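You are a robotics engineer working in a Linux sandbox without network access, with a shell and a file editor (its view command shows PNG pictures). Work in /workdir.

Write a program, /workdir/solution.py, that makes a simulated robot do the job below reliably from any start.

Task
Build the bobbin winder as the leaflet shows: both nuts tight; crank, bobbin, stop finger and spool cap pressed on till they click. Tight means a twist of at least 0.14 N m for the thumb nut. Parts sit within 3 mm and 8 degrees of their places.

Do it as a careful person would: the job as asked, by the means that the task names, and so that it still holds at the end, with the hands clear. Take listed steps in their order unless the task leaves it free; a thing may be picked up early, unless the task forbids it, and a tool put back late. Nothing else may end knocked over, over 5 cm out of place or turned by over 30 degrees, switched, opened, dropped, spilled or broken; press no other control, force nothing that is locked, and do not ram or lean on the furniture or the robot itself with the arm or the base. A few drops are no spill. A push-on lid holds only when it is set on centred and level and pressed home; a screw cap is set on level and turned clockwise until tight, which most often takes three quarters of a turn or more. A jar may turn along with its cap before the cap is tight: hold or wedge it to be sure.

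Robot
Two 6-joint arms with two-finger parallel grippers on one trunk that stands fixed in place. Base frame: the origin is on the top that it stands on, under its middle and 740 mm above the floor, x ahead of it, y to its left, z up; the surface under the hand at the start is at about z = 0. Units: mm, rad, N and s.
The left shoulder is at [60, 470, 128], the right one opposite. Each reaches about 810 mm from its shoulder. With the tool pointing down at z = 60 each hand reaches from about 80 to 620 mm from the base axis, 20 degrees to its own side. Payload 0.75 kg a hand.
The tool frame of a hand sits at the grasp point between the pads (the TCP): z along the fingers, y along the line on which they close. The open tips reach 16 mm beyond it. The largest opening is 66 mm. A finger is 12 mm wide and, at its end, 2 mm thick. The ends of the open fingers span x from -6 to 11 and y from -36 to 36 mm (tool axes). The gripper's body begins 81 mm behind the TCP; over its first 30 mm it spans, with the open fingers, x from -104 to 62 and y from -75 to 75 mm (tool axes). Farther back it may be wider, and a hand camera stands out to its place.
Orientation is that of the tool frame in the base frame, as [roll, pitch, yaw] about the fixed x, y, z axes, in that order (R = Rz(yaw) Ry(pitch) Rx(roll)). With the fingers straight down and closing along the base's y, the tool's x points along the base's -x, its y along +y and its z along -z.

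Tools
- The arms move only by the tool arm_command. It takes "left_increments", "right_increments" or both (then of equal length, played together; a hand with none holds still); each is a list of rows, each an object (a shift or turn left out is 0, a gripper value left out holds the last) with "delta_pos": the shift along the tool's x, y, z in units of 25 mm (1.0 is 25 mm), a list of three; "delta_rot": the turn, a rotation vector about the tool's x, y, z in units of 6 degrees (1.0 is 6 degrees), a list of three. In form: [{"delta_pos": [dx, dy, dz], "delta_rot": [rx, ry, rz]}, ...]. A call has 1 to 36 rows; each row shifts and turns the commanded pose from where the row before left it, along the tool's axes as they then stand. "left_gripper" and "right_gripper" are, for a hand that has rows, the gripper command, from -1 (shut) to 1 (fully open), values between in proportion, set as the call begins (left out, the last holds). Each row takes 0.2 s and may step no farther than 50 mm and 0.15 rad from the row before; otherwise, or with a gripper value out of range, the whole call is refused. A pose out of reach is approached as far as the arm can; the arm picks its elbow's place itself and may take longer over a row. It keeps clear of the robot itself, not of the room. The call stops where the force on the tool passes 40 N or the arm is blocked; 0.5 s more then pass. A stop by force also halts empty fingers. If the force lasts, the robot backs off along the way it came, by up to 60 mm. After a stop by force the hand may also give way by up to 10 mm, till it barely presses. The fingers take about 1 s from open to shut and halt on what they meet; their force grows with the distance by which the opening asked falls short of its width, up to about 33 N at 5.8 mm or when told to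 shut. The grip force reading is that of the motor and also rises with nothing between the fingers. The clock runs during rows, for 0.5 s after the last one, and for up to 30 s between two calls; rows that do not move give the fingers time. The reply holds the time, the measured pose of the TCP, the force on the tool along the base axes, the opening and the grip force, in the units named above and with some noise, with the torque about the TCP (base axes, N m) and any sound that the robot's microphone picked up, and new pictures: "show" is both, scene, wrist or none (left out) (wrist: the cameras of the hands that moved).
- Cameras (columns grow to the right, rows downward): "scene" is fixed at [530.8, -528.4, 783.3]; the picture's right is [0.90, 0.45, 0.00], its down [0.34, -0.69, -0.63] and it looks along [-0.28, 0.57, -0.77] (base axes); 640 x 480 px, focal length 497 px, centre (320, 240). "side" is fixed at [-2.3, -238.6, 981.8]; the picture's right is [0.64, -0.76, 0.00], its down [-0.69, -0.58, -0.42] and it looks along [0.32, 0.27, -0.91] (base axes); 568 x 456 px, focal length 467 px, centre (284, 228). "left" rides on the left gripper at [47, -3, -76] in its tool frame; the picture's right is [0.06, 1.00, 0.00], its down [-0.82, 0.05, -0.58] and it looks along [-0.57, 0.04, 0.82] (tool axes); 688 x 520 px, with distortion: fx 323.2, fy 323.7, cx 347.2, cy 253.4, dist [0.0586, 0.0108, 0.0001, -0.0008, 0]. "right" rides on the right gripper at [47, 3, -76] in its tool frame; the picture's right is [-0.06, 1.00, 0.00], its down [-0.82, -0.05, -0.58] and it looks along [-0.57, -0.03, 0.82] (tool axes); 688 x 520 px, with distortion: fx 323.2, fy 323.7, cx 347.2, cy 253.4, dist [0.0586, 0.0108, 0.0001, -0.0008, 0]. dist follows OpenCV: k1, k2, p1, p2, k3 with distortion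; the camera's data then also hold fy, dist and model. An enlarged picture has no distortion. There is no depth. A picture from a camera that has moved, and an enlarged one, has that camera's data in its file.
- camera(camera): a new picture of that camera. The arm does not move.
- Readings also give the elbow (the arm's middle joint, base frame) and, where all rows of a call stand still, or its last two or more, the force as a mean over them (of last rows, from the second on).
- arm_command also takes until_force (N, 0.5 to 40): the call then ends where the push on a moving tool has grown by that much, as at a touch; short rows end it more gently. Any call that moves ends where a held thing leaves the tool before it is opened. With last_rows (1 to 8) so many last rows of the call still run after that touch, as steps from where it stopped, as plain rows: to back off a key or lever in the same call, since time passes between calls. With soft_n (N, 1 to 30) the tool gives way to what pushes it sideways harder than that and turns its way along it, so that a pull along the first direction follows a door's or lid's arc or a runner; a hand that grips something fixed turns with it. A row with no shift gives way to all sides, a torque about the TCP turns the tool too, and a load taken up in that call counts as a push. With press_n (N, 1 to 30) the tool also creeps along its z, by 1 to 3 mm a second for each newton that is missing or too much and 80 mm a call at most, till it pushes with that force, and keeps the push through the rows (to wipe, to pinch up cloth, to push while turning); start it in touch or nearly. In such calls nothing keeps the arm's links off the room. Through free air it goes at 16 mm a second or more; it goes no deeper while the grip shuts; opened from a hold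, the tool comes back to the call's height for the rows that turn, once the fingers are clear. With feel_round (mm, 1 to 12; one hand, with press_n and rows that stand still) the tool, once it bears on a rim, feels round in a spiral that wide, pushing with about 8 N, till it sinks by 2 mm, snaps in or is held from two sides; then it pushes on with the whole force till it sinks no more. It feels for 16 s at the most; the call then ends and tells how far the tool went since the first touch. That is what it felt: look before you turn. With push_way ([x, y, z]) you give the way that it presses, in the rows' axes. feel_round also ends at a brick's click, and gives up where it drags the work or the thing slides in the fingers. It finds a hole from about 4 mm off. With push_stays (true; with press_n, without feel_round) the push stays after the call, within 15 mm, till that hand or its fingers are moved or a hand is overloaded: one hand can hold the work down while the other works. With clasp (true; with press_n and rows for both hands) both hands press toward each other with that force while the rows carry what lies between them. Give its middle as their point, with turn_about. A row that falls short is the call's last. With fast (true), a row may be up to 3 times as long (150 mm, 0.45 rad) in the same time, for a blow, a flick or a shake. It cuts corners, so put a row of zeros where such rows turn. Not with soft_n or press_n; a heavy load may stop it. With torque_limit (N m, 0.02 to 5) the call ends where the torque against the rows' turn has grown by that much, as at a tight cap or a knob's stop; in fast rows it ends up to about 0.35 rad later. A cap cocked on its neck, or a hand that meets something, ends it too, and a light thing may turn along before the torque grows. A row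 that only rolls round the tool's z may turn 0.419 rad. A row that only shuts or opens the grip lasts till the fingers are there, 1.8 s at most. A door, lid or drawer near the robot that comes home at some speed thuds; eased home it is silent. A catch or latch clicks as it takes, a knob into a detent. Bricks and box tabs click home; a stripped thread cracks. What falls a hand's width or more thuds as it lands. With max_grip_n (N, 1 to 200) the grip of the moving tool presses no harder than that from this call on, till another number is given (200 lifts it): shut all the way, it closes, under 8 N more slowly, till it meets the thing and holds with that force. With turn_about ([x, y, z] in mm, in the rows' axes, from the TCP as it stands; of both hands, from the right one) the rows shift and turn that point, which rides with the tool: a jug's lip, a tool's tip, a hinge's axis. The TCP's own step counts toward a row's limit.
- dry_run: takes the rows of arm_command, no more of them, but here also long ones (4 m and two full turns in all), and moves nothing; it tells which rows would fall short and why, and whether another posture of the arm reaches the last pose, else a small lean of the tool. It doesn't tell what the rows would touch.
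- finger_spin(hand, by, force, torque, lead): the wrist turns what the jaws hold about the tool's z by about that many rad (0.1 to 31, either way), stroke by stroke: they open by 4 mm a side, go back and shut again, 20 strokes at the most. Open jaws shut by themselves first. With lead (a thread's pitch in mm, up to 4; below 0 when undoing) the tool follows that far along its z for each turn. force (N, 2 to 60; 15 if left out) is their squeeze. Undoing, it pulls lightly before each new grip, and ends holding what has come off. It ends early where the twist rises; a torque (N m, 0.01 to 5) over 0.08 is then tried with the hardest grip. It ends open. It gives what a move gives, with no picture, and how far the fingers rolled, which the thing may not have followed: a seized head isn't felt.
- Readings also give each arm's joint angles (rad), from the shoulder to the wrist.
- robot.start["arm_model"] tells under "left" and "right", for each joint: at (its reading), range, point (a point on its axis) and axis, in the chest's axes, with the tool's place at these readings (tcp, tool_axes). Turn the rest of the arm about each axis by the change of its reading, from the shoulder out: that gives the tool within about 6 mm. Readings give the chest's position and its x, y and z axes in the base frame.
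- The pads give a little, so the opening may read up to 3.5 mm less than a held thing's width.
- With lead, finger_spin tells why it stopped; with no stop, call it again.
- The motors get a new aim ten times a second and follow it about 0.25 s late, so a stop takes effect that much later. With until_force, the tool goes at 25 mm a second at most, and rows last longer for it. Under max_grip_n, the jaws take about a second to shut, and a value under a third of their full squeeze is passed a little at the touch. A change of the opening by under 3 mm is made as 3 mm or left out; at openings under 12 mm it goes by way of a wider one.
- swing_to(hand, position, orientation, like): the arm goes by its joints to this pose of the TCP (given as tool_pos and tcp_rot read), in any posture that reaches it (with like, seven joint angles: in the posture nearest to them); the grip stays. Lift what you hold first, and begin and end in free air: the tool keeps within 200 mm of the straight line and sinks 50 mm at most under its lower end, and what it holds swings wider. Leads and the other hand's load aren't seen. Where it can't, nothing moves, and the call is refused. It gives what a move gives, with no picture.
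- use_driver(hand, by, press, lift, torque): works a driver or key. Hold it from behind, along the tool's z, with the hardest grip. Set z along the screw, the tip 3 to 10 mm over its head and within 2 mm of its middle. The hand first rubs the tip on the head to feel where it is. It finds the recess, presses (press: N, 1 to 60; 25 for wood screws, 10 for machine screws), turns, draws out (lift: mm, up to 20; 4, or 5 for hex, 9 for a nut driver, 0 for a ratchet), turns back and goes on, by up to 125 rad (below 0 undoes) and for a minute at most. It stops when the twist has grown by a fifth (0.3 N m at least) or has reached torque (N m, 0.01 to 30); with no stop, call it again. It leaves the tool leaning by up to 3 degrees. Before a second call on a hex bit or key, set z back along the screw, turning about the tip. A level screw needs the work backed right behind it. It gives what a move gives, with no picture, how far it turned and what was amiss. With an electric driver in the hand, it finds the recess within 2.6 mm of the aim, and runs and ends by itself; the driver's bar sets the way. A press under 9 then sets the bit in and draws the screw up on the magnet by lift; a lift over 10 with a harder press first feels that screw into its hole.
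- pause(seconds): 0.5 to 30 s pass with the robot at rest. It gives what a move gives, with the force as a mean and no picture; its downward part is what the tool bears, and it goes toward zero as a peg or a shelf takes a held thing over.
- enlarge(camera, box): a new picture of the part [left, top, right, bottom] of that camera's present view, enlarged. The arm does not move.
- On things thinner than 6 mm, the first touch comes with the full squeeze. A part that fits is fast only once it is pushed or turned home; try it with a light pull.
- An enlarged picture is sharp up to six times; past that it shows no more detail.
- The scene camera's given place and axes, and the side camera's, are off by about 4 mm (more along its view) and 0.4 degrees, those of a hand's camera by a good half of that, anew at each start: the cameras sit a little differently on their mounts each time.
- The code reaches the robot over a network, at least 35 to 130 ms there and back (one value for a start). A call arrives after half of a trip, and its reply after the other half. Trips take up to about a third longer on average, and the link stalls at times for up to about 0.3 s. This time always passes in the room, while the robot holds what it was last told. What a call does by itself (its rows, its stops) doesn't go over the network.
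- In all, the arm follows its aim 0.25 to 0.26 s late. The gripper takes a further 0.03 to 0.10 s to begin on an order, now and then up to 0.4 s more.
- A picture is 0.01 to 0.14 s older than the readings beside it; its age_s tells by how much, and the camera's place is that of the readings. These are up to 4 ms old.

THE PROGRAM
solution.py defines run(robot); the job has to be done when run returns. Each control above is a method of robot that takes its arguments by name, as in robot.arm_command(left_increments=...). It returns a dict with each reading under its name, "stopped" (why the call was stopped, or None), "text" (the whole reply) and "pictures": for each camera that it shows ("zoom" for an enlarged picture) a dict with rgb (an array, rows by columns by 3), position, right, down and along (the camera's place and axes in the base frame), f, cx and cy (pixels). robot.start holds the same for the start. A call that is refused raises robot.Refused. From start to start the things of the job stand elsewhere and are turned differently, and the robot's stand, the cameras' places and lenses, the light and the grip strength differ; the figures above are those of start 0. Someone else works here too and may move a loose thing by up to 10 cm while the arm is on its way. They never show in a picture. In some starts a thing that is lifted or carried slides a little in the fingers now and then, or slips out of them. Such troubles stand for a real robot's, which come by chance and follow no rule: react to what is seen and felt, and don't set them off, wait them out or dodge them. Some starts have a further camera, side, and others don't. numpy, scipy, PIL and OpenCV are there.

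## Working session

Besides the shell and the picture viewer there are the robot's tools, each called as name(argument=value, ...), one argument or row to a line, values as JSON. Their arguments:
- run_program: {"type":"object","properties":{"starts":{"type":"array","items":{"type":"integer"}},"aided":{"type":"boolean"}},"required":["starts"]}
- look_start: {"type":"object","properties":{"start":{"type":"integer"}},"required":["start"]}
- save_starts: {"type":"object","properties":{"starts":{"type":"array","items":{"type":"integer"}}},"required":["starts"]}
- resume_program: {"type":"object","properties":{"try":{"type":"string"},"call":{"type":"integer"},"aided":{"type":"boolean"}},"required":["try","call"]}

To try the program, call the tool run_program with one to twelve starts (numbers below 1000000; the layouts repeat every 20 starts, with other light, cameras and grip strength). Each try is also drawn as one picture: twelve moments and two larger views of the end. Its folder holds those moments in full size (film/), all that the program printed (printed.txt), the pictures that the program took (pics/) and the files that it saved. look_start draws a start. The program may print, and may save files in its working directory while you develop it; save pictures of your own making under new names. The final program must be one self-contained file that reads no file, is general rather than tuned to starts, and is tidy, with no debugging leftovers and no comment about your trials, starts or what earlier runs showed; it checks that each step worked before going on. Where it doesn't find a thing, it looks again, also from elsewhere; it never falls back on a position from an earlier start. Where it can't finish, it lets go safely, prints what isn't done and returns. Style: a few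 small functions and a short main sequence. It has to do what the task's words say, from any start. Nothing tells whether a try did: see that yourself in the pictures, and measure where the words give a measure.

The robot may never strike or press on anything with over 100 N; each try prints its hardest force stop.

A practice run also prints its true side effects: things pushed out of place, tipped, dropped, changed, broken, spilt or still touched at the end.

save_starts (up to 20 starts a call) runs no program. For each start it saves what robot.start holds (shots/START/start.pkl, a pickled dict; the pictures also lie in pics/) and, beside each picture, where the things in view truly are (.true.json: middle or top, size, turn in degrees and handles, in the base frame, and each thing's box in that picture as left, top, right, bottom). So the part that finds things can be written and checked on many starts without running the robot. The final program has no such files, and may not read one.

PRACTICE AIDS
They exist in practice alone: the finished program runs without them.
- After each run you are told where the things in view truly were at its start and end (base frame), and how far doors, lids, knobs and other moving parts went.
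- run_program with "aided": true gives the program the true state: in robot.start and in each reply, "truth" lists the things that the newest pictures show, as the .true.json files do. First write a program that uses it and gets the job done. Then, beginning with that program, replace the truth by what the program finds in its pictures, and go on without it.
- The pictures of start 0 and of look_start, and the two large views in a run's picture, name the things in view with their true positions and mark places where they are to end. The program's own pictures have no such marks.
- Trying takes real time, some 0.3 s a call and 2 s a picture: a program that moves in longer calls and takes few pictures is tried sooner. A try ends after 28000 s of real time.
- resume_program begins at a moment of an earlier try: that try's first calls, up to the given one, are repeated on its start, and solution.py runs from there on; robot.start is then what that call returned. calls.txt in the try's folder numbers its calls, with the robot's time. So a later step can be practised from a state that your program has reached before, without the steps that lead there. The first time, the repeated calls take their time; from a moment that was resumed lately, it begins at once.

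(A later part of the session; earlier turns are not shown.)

View /tmp/m.png

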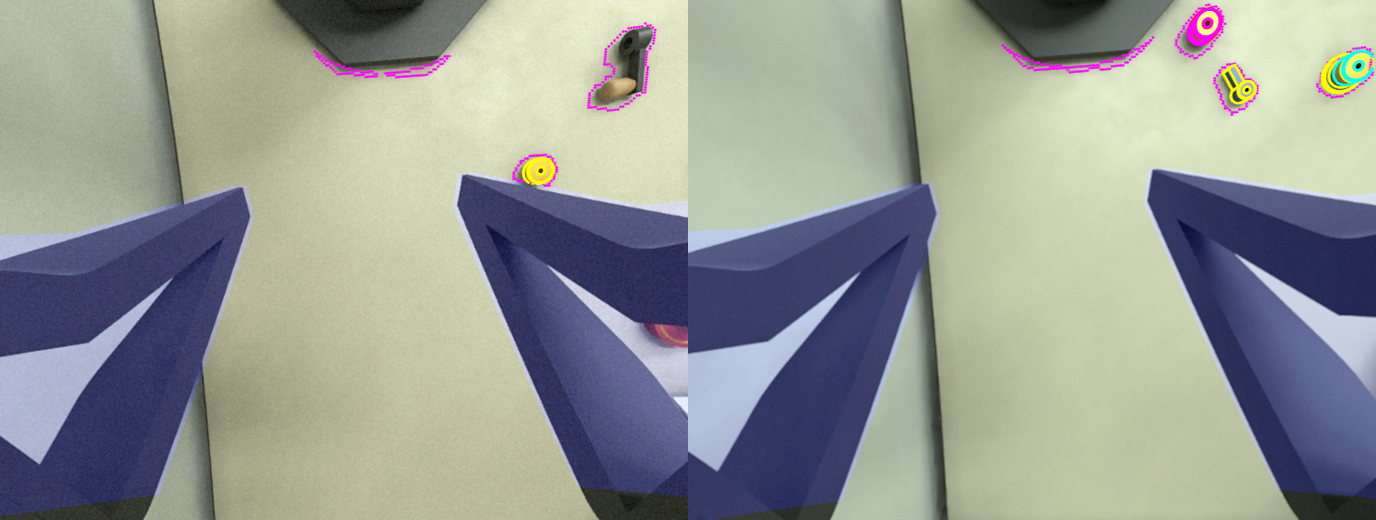

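```bash
cd /workdir && ls && ls src dev && wc -l src/*.py && cat src/00_head.py src/10_geom.py src/20_shapes.py
```

```text
dev
pics
runs
shots
solution.py
src
start0
dev:
__pycache__
an1.py
an2.py
an3.py
basefit.py
build.py
calan.py
calan2.py
calan3.py
calan4.py
calan5.py
calan6.py
cover.py
eng.py
fingfit.py
guard.py
hooks.py
kin.py
lib.py
m_find.py
m_j.py
m_nut.py
m_nut2.py
m_one.py
m_side.py
m_two.py
mini.py
mont.py
ortho.py
partfit.py
partfit2.py
resume.txt
ringfit.py
stitch.py
t_find.py
truth20.pkl

src:
00_head.py
10_geom.py
20_shapes.py
30_view.py
40_parts.py
50_arm.py
55_bench.py
60_calib.py
70_plan.py
75_find.py
80_work.py
   10 src/00_head.py
   59 src/10_geom.py
  112 src/20_shapes.py
  155 src/30_view.py
  115 src/40_parts.py
  280 src/50_arm.py
   90 src/55_bench.py
  102 src/60_calib.py
  102 src/70_plan.py
  112 src/75_find.py
  291 src/80_work.py
 1428 total
"""Builds the bobbin winder in the order of its leaflet."""
from collections import namedtuple

import cv2
import numpy as np
from numpy.linalg import norm
from scipy.ndimage import gaussian_filter1d
from scipy.optimize import least_squares
from scipy.spatial.transform import Rotation

# ------------------------------------------------------------------ poses (4 x 4, mm)

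UP = np.array([0.0, 0.0, 1.0])


def pose(at=(0, 0, 0), turn=(0, 0, 0)):
    """Pose from a position and a rotation vector or matrix."""
    T = np.eye(4)
    turn = np.asarray(turn, float)
    T[:3, :3] = turn if turn.ndim == 2 else cv2.Rodrigues(turn)[0]
    T[:3, 3] = at
    return T


def upright(x, y, z=0.0, yaw=0.0):
    return pose((x, y, z), (0, 0, yaw))


def lifted(T, height):
    return pose((0, 0, height)) @ T


def inv(T):
    return pose(-T[:3, :3].T @ T[:3, 3], T[:3, :3].T)


def apply(T, points):
    return np.asarray(points, float) @ T[:3, :3].T + T[:3, 3]


def rotvec(R):
    return Rotation.from_matrix(R[:3, :3]).as_rotvec()


def nudged(T, step, pivot=None):
    """T shifted by step[:3] and turned by step[3:] about a pivot, in the outer frame."""
    pivot = T[:3, 3] if pivot is None else np.asarray(pivot, float)
    return pose(pivot + step[:3], step[3:]) @ pose(-pivot) @ T


def gap(A, B):
    """The step that nudges pose B onto pose A."""
    return np.r_[A[:3, 3] - B[:3, 3], rotvec(A[:3, :3] @ B[:3, :3].T)]


def yaw_of(T):
    return np.arctan2(T[1, 0], T[0, 0])


def tilt_of(T):
    return np.arccos(np.clip(T[2, 2], -1, 1))


def wrap(angle):
    return (angle + np.pi) % (2 * np.pi) - np.pi


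def unit(v):
    return v / np.maximum(norm(v, axis=-1, keepdims=True), 1e-9)
# ------------------------------------------------------------------ shapes

# A solid is a profile of (radius, height) swept round an upright axis, or round a rectangle
# of half sides hx, hy. A rough one only takes up room and hides things. A shape is a list of solids.
Solid = namedtuple("Solid", "profile x y hx hy rough", defaults=(0, 0, 0, 0, False))
CORNERS = [(1, 1), (-1, 1), (-1, -1), (1, -1)]


def block(x, y, hx, hy, foot, top):
    return Solid([(0, foot), (0, top)], x, y, hx, hy)


def ring(solid, radius, spacing):
    """Points round a solid at a radius of its profile, and their outward normals."""
    points, normals = [], []
    for k, corner in enumerate(CORNERS):
        a, b = (np.multiply(c, (solid.hx, solid.hy)) for c in (corner, CORNERS[(k + 1) % 4]))
        bend, run = int(np.ceil(radius * np.pi / 2 / spacing)), int(norm(b - a) / spacing)
        angles = np.r_[k + (np.arange(bend) + 0.5) / max(bend, 1), np.full(run, k + 1)] * np.pi / 2
        along = np.r_[np.zeros(bend), (np.arange(run) + 0.5) / max(run, 1)]
        normals.append(np.c_[np.cos(angles), np.sin(angles)])
        points.append(a + np.outer(along, b - a) + radius * normals[-1])
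    return np.vstack(points) + (solid.x, solid.y), np.vstack(normals)


def rims(solid, eye, spacing, outline_only):
    """The level edges of a solid that face the eye, as rows of point and tangent."""
    profile = np.array(solid.profile, float)
    faces = unit(np.diff(profile, axis=0)[:, ::-1] * (1, -1))
    faces = np.vstack([(0, -1), faces, (0, 1) if faces[-1, 0] else (-1, 0)])
    for (radius, z), below, above in zip(profile, faces, faces[1:]):
        xy, out = ring(solid, radius, spacing)
        points = np.c_[xy, np.full(len(xy), z)]
        sight = np.c_[((eye[:2] - xy) * out).sum(1), eye[2] - points[:, 2]]
        a, b = sight @ below > 0, sight @ above > 0
        convex = below[0] * above[1] > below[1] * above[0]
        seen = a ^ b if outline_only else a | b if convex else a & b
        yield np.c_[points, -out[:, 1], out[:, 0], np.zeros(len(xy))][seen]


def flanks(solid, eye, spacing):
    """The rising edges of a solid as the eye sees them, as rows of point and tangent."""
    centre = np.array([solid.x, solid.y], float)
    to_eye = eye[:2] - centre
    for (r0, z0), (r1, z1) in zip(solid.profile, solid.profile[1:]):
        if z1 - z0 < 2:
            continue
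        lines = []
        if solid.hx == 0:
            grazing = (r0 + (eye[2] - z0) * (r1 - r0) / (z1 - z0)) / max(norm(to_eye), 1e-6)
            if abs(grazing) < 1:
                angles = np.arctan2(to_eye[1], to_eye[0]) + np.arccos(grazing) * np.array([1, -1])
                lines = [(r0 * out, r1 * out) for out in np.c_[np.cos(angles), np.sin(angles)]]
        elif r0 == 0:
            half = np.array([solid.hx, solid.hy])
            lines = [(half * c, half * c) for c in CORNERS if (to_eye * c > half).any()]
        for foot, top in lines:
            yield segment(np.r_[centre + foot, z0], np.r_[centre + top, z1], spacing)


def segment(a, b, spacing):
    count = max(int(norm(b - a) / spacing), 1)
    points = a + np.outer((np.arange(count) + 0.5) / count, b - a)
    return np.c_[points, np.tile(unit(b - a), (count, 1))]


def covered(shape, eye, points):
    """Which points the shape hides from the eye, all in the shape's frame."""
    sight = unit(eye - points) + 1e-9
    hidden = np.zeros(len(points), bool)
    for solid in shape:
        start = points - (solid.x, solid.y, 0)
        for (r0, z0), (r1, z1) in zip(solid.profile, solid.profile[1:]):
            if z1 - z0 < 1:
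                continue
            r = min(r0, r1) - 0.15
            spans = [(np.array([[z0 + 0.1], [z1 - 0.1]]) - start[:, 2]) / sight[:, 2]]
            if solid.hx:
                spans += [(np.array([[-h - r], [h + r]]) - start[:, i]) / sight[:, i]
                          for i, h in enumerate((solid.hx, solid.hy))]
            else:
                a, b = (sight[:, :2] ** 2).sum(1), (start[:, :2] * sight[:, :2]).sum(1)
                root = np.sqrt(np.maximum(b * b - a * ((start[:, :2] ** 2).sum(1) - r * r), 0))
                spans.append(np.array([-b - root, -b + root]) / a)
            spans = np.sort(spans, axis=1)
            hidden |= spans[:, 1].min(0) > np.maximum(spans[:, 0].max(0), 0.2)
    return hidden


def contour(shape, eye, spacing):
    """The visible edges of a shape. A broad slab gives its outline alone and hides nothing."""
    slabs = [solid for solid in shape if solid.hx > 30 and solid.hy > 30]
    rows = []
    for solid in (solid for solid in shape if not solid.rough):
        rows += rims(solid, eye, spacing * (1 + (solid in slabs)), solid in slabs)
        rows += flanks(solid, eye, spacing)
    rows = np.vstack(rows)
    return rows[~covered([s for s in shape if s not in slabs], eye, rows[:, :3])]


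def moved(T, rows):
    return np.c_[apply(T, rows[:, :3]), rows[:, 3:] @ T[:3, :3].T]


def shifted(shape, x, z):
    return [s._replace(profile=[(r, h + z) for r, h in s.profile], x=s.x + x) for s in shape]


def cloud(shape, spacing=8):
    """Points on the level edges of a shape."""
    rings = [(ring(solid, max(r, 0.1), spacing)[0], z) for solid in shape for r, z in solid.profile]
    return np.vstack([np.c_[xy, np.full(len(xy), z)] for xy, z in rings])
```

```bash
cd /workdir && cat src/30_view.py src/40_parts.py
```

```text
# ------------------------------------------------------------------ pictures


class View:
    """A picture with its camera. Its pose T may be replaced by a better estimate."""

    def __init__(self, picture):
        rgb = picture["rgb"].astype(np.float32)
        self.rgb = rgb * np.float32(150 / max(np.percentile(rgb[::4, ::4], 90), 1))
        axes = np.stack([picture[k] for k in ("right", "down", "along")], 1)
        self.T = pose(picture["position"], Rotation.from_matrix(axes).as_matrix())
        self.f = np.array([picture["f"], picture.get("fy", picture["f"])])
        self.centre = np.array([picture["cx"], picture["cy"]]) - 0.5
        self.dist = np.array(picture.get("dist", np.zeros(5)), float)
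        self.size = np.array(rgb.shape[1::-1])
        self.blind, self.grains = np.zeros(rgb.shape[:2], bool), {}

    @property
    def eye(self):
        return self.T[:3, 3]

    def pixels(self, points):
        local = apply(inv(self.T), points)
        u = np.clip(local[..., :2] / np.maximum(local[..., 2:], 1e-3), -3, 3)
        r2 = (u * u).sum(-1, keepdims=True)
        k1, k2, p1, p2 = self.dist[:4]
        skew = r2 * (p2, p1) + 2 * u * (u @ (p2, p1))[..., None]
        return self.centre + self.f * (u * (1 + k1 * r2 + k2 * r2 * r2) + skew)

    def rays(self, pixels):
        u = (np.asarray(pixels, float).reshape(-1, 1, 2) - self.centre) / self.f
        u = cv2.undistortPoints(u, np.eye(3), self.dist).reshape(-1, 2)
        return np.c_[u, np.ones(len(u))] @ self.T[:3, :3].T

    def on_level(self, pixels, z):
        rays = self.rays(pixels)
        return self.eye + rays * (z - self.eye[2]) / np.minimum(rays[:, 2:], -1e-3)

    def sees(self, points, margin=3):
        pixels = self.pixels(points)
        inside = ((pixels > margin) & (pixels < self.size - 1 - margin)).all(-1)
        col, row = np.moveaxis(np.clip(pixels, 0, self.size - 1).round().astype(int), -1, 0)
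        return inside & ~self.blind[row, col]

    def sample(self, image, pixels):
        pixels = np.asarray(pixels, np.float32)
        return cv2.remap(image, pixels[..., 0], pixels[..., 1], cv2.INTER_LINEAR,
                         borderMode=cv2.BORDER_REPLICATE)

    def edges(self, shape, T, spacing, others=()):
        """The edges of a shape at pose T that this picture shows, past the other shapes."""
        rows = moved(T, contour(shape, apply(inv(T), self.eye), spacing))
        rows = rows[self.sees(rows[:, :3])]
        for other, at in others:
            rows = rows[~covered(other, apply(inv(at), self.eye), apply(inv(at), rows[:, :3]))]
        return rows

    def across(self, rows):
        """The pixels of edge points, and the edge's normal at each."""
        pixels = self.pixels(rows[:, :3])
        along = unit(self.pixels(rows[:, :3] + 0.1 * rows[:, 3:]) - pixels)
        return pixels, along[:, ::-1] * (1, -1)

    def steps(self, pixels, normals, reach, blur):
        """Colour steps along each normal: their distances in pixels and their weights."""
        offsets = np.arange(-reach - 3 * blur, reach + 3 * blur, 0.5 * blur)
        lines = pixels[:, None] + offsets[:, None] * normals[:, None]
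        aside = blur * normals[:, None, ::-1] * (1, -1)
        colours = sum(self.sample(self.rgb, lines + k * aside) for k in (-1, 0, 1)) / 3
        slope = 2 * norm(gaussian_filter1d(colours, 1.6, axis=1, order=1), axis=2)
        a, b, c = slope[:, :-2], slope[:, 1:-1], slope[:, 2:]
        peak = (b > a) & (b >= c) & (b > 2)
        exact = offsets[1:-1] + peak * 0.25 * blur * (a - c) / np.minimum(a - 2 * b + c, -1e-6)
        return exact, peak * b * b / (b * b + 36) * np.sqrt(b / (slope.max(1)[:, None] + 1e-6))

    def grain(self, shrink):
        """The way that edges run in the shrunk picture, as cosine and sine of the doubled angle."""
        if shrink not in self.grains:
            rgb = cv2.resize(self.rgb, None, fx=1 / shrink, fy=1 / shrink, interpolation=cv2.INTER_AREA)
            rgb = cv2.GaussianBlur(rgb, (0, 0), 0.7)
            gx, gy = cv2.Sobel(rgb, -1, 1, 0) / 8, cv2.Sobel(rgb, -1, 0, 1) / 8
            xx, xy, yy = (gx * gx).sum(2), (gx * gy).sum(2), (gy * gy).sum(2)
            self.grains[shrink] = np.dstack([xx - yy, 2 * xy]) / (xx + yy + 16)[..., None]
        return self.grains[shrink]

    def search(self, rows, shifts, step):
        """How well the edges match for each of the shifts, which lie a step apart."""
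        pixels, normals = self.across(rows)
        slope = np.stack([self.pixels(rows[:, :3] + e) - pixels for e in np.eye(3)])
        shrink = max(int(step * norm(slope[:2], axis=2).mean() / 1.5), 1)
        found = self.sample(self.grain(shrink), (pixels + np.tensordot(shifts, slope, 1) + 0.5) / shrink - 0.5)
        ways = np.c_[normals[:, 0] ** 2 - normals[:, 1] ** 2, 2 * normals[:, 0] * normals[:, 1]]
        return (found * ways).sum(2).mean(1)


Fit = namedtuple("Fit", "T share count spread")
EVIDENCE = 60  # the most independent edge points that one picture counts for


def leeway(shift, turn=0.0):
    """The steps that a fit may take, in mm and degrees along and about the axes."""
    return np.diag(np.r_[np.broadcast_to(shift, 3), np.radians(np.broadcast_to(turn, 3))])


def fit_edges(views, edges, T, free, scales=(2, 1, 0.5, 0.25), pivot=None):
    """Moves pose T till edges(view, T) lie on colour steps. The columns of free are the likely
    steps about the pivot, and scales the search widths in mm. Gives the pose, the share and
    count of edge points that found a step, and the covariance of the step."""
    pivot = T[:3, 3] if pivot is None else pivot
    start, total, found = T, np.zeros(free.shape[1]), np.zeros(0)
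    weight = np.eye(len(total))
    for scale in scales:
        terms = []
        for view in views:
            rows = edges(view, T)
            if len(rows) < 4:
                continue
            pixels, normals = view.across(rows)
            pull = np.stack([((view.pixels(rows[:, :3] + 0.01 * e) - pixels) * normals).sum(1)
                             for e in np.eye(3)], 1) / 0.01
            slope = np.c_[pull, np.cross(rows[:, :3] - pivot, pull)] @ free
            width = max(scale * np.median(norm(pull, axis=1)), 0.7)
            offsets, strength = view.steps(pixels, normals, 3 * width, max(1, width / 4))
            terms.append((slope / width, offsets / width, strength, min(1, EVIDENCE / len(rows))))
        if not terms:
            break
        step = np.zeros(len(total))
        for _ in range(8):
            weight, drive, found = np.eye(len(total)), -total, []
            for slope, offsets, strength, worth in terms:
                match = strength * np.exp(-0.5 * (offsets - (slope @ step)[:, None]) ** 2)
                match /= match.sum(1, keepdims=True) + 0.1
                found.append(match.sum(1))
                weight = weight + worth * slope.T @ (slope * found[-1][:, None])
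                drive = drive + worth * slope.T @ (match * offsets).sum(1)
            step = np.linalg.solve(weight, drive)
        total, found = total + step, np.concatenate(found)
        T = nudged(start, free @ total, pivot)
    share = found.mean() if len(found) else 0.0
    return Fit(T, share, found.sum(), free @ np.linalg.solve(weight, free.T))



def best_match(view, edges, guesses, reach, step=0.8, axes=np.eye(3)[:2]):
    """The guess and its shift along two axes with which the edges match best, and that match."""
    span = np.arange(-reach, reach + step / 2, step)
    shifts = np.stack(np.meshgrid(span, span), -1).reshape(-1, 2) @ axes
    best = guesses[0], 0.0
    for T in guesses:
        rows = edges(view, T)
        if len(rows) > 8:
            scores = view.search(rows[::len(rows) // 250 + 1], shifts, step)
            if scores.max() > best[1]:
                best = pose(shifts[scores.argmax()]) @ T, scores.max()
    return best

# ------------------------------------------------------------------ the kit, in the base's frame

ROW = -14.0
STUDS, PITCH, TIGHT = (-90.0, 52.0), 1.0, 0.17
WHEEL_Y, IDLER_Y, SPINDLE_Y = -45.0, -1.5, 23.9
POST, SOCKET, BOSS = (22.0, 23.9), (32.0, 62.1), (18.0, 95.1)


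def peg(y, collar, collar_top, radius, top):
    return Solid([(collar, 16), (collar, collar_top), (radius, collar_top), (radius, top - 1.5),
                  (radius - 1, top)], ROW, y)


BASE = [Solid([(12.3, 0), (14.3, 2), (14.3, 13.9), (12.2, 16)], 0, 0, 37.6, 110.6),
        *(peg(y, 7, 34.4, 3, 53) for y in STUDS),
        peg(WHEEL_Y, 5.7, 18, 3, 34), peg(IDLER_Y, 5.7, 18, 3, 43), peg(SPINDLE_Y, 4.7, 18, 2, 32),
        Solid([(5, 16), (5, 50), (2.5, 50), (2.5, 57), (1.5, 58)], *POST),
        block(*SOCKET, 7.3, 7.3, 16, 30), block(*SOCKET, 3.45, 3.45, 29.99, 30),
        Solid([(11, 16), (11, 30), (3.25, 30)], *BOSS)]


class Part:
    """A part of the kit. Its frame is at the foot of its hole. It ends at seat, and first meets
    its mate at the height entry. The fingers pinch it at that height, where it is that wide,
    with one of the yaws (any, if it is round). T is where it was last seen."""

    def __init__(self, name, shape, seat, entry, pinch, width, yaws=(), force=200, clicks=False):
        self.name, self.shape, self.seat, self.entry = name, shape, upright(*seat), entry
        self.pinch, self.width, self.yaws = pinch, width, yaws
        self.force, self.clicks = force, clicks
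        self.points, self.lead = cloud(shape), entry - seat[2]
        self.top = seat[2] + self.points[:, 2].max()
        self.stands_alone = shape not in (GUIDE, PIN, FELT, PLATE)
        self.T, self.rest, self.fitted, self.moves = None, None, False, 0

    def place(self, T):
        self.T = T

    @property
    def lying(self):
        return tilt_of(self.T) > 0.8

    @property
    def hold(self):
        """The point at which the fingers take it as it now lies, and its width there."""
        return (33.1, 0, 19, 14.2) if self.lying and self.shape is CRANK else (0, 0, self.pinch, self.width)


class Rest:
    """A stand for parts, each at a distance x from its middle and a height z."""

    def __init__(self, name, shape, *loads):
        self.name, self.shape, self.loads, self.T = name, shape, loads, None
        for part, _, _ in loads:
            part.rest = self

    def laden(self):
        return self.shape + [solid for part, x, z in self.loads if part.rest
                             for solid in shifted(part.shape, x, z)]

    def place(self, T):
        self.T = T
        for part, x, z in self.loads:
            if part.rest:
                part.T = T if T is None else T @ pose((x, 0, z))


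def turned(*profile):
    return [Solid(profile)]


def holes(z, *places):
    return [Solid([(radius, z - 0.01), (radius, z)], x) for x, radius in places]


ALONG, ACROSS = (0, np.pi), (np.pi / 2, -np.pi / 2)
WHEEL = turned((27, 0), (27, 11.4), (26.5, 11.9), (7, 11.9), (7, 39), (6, 40), (4, 40), (4, 47), (3, 48))
WHEEL += holes(11.95, (0, 21), (0, 23))
HUB = turned((14.6, 0.1), (14.6, 1.6), (14.1, 2.1), (11, 2.1), (11, 12.5), (10, 14), (3.28, 14))
TYRE = turned((15.9, 0.2), (15.9, 8.4), (15.3, 9), (12, 9), (11, 8))
SPINDLE = turned((9.05, 0.1), (9.05, 13.8), (4, 13.8), (4, 31.5), (3.5, 32), (2.87, 32), (2.87, 43.8), (1.7, 45))
PLATE = [block(0, 0, 85, 13.9, 0, 8), *holes(8, (71, 3.8), (26, 7.8), (-17.5, 3.8), (-42.9, 4.8), (-71, 3.8))]
NUT = turned((6.8, 0.7), (6.8, 4.8), (10.95, 4.8), (10.95, 12.4), (10.35, 13), (3.3, 13))
BOBBIN = turned((10.35, 0.2), (10.35, 1.8), (9.25, 2.6), (9.25, 9.2), (10.35, 10), (10.35, 11.5), (9.85, 12), (3.2, 12))
CRANK = [*turned((8.97, 0.5), (8.97, 11.5), (4.26, 11.5)), block(24, 0, 16, 4.6, 0.8, 6.6),
         Solid([(4, 6.6), (7.1, 12.5), (7.1, 25.5), (4.4, 29)], 33.1)]
STOP = [*turned((7, 0.3), (7, 10.5), (6.5, 11), (2.73, 11)), block(15, 0, 8.7, 2.86, 0.4, 8.6)]
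GUIDE = [block(0, 0, 3.04, 3.04, 0, 35.5), block(0, 0, 1.6, 6, 35.5, 48)._replace(rough=True)]
PIN = turned((3, 0.5), (3, 81), (2, 82))
FELT = turned((17, 0), (17, 4), (3.6, 4))
SPOOL = turned((15, 0), (15, 2), (14, 2), (14, 50), (15, 50), (15, 52), (4.3, 52), (3.4, 51))
CAP = turned((16, 0.4), (16, 2.5), (9.6, 2.5), (9.6, 11.5), (9.1, 12), (3.25, 12))
PIN_REST = [block(0, 0, 75.3, 22, 0, 8), block(0, 0, 7.7, 7.7, 8, 22), Solid([(9, 8), (9, 22)], 52.3),
            Solid([(7, 8), (7, 18), (2.55, 18), (2.55, 26.5)], -52.3)]
PLATE_REST = [block(x, 0, 6, 25, 0, 12) for x in (-55, 55)]


def kit():
    """The parts in the order of the leaflet."""
    right = -np.pi / 2
    return [Part("drive wheel", WHEEL, (ROW, WHEEL_Y, 18), 34, 27, 14),
            Part("idler hub", HUB, (ROW, IDLER_Y, 18), 43, 10, 22),
            Part("rubber tyre", TYRE, (ROW, IDLER_Y, 20.6), 32, 7.5, 32, force=4),
            Part("spindle", SPINDLE, (ROW, SPINDLE_Y, 18), 32, 8, 18),
            Part("bridge plate", PLATE, (ROW, -19, 34.4, right), 58, 4, 28, ALONG),
            *(Part("thumb nut", NUT, (ROW, y, 42.4), 53, 10, 22) for y in STUDS),
            Part("bobbin", BOBBIN, (ROW, SPINDLE_Y, 50), 63, 5.5, 21, clicks=True),
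            Part("crank", CRANK, (ROW, WHEEL_Y, 58, right), 66, 7, 18, ALONG, clicks=True),
            Part("stop finger", STOP, (*POST, 50, np.pi), 58, 7, 14, ALONG, clicks=True),
            Part("thread guide", GUIDE, (*SOCKET, 16, right), 30, 27, 6, ACROSS),
            Part("spool pin", PIN, (*BOSS, 16), 30, 55, 6),
            Part("felt pad", FELT, (*BOSS, 30), 98, 2, 34, force=4),
            Part("thread spool", SPOOL, (*BOSS, 34), 98, 41, 30),
            Part("spool cap", CAP, (*BOSS, 87), 98, 10, 19.2, clicks=True)]
```

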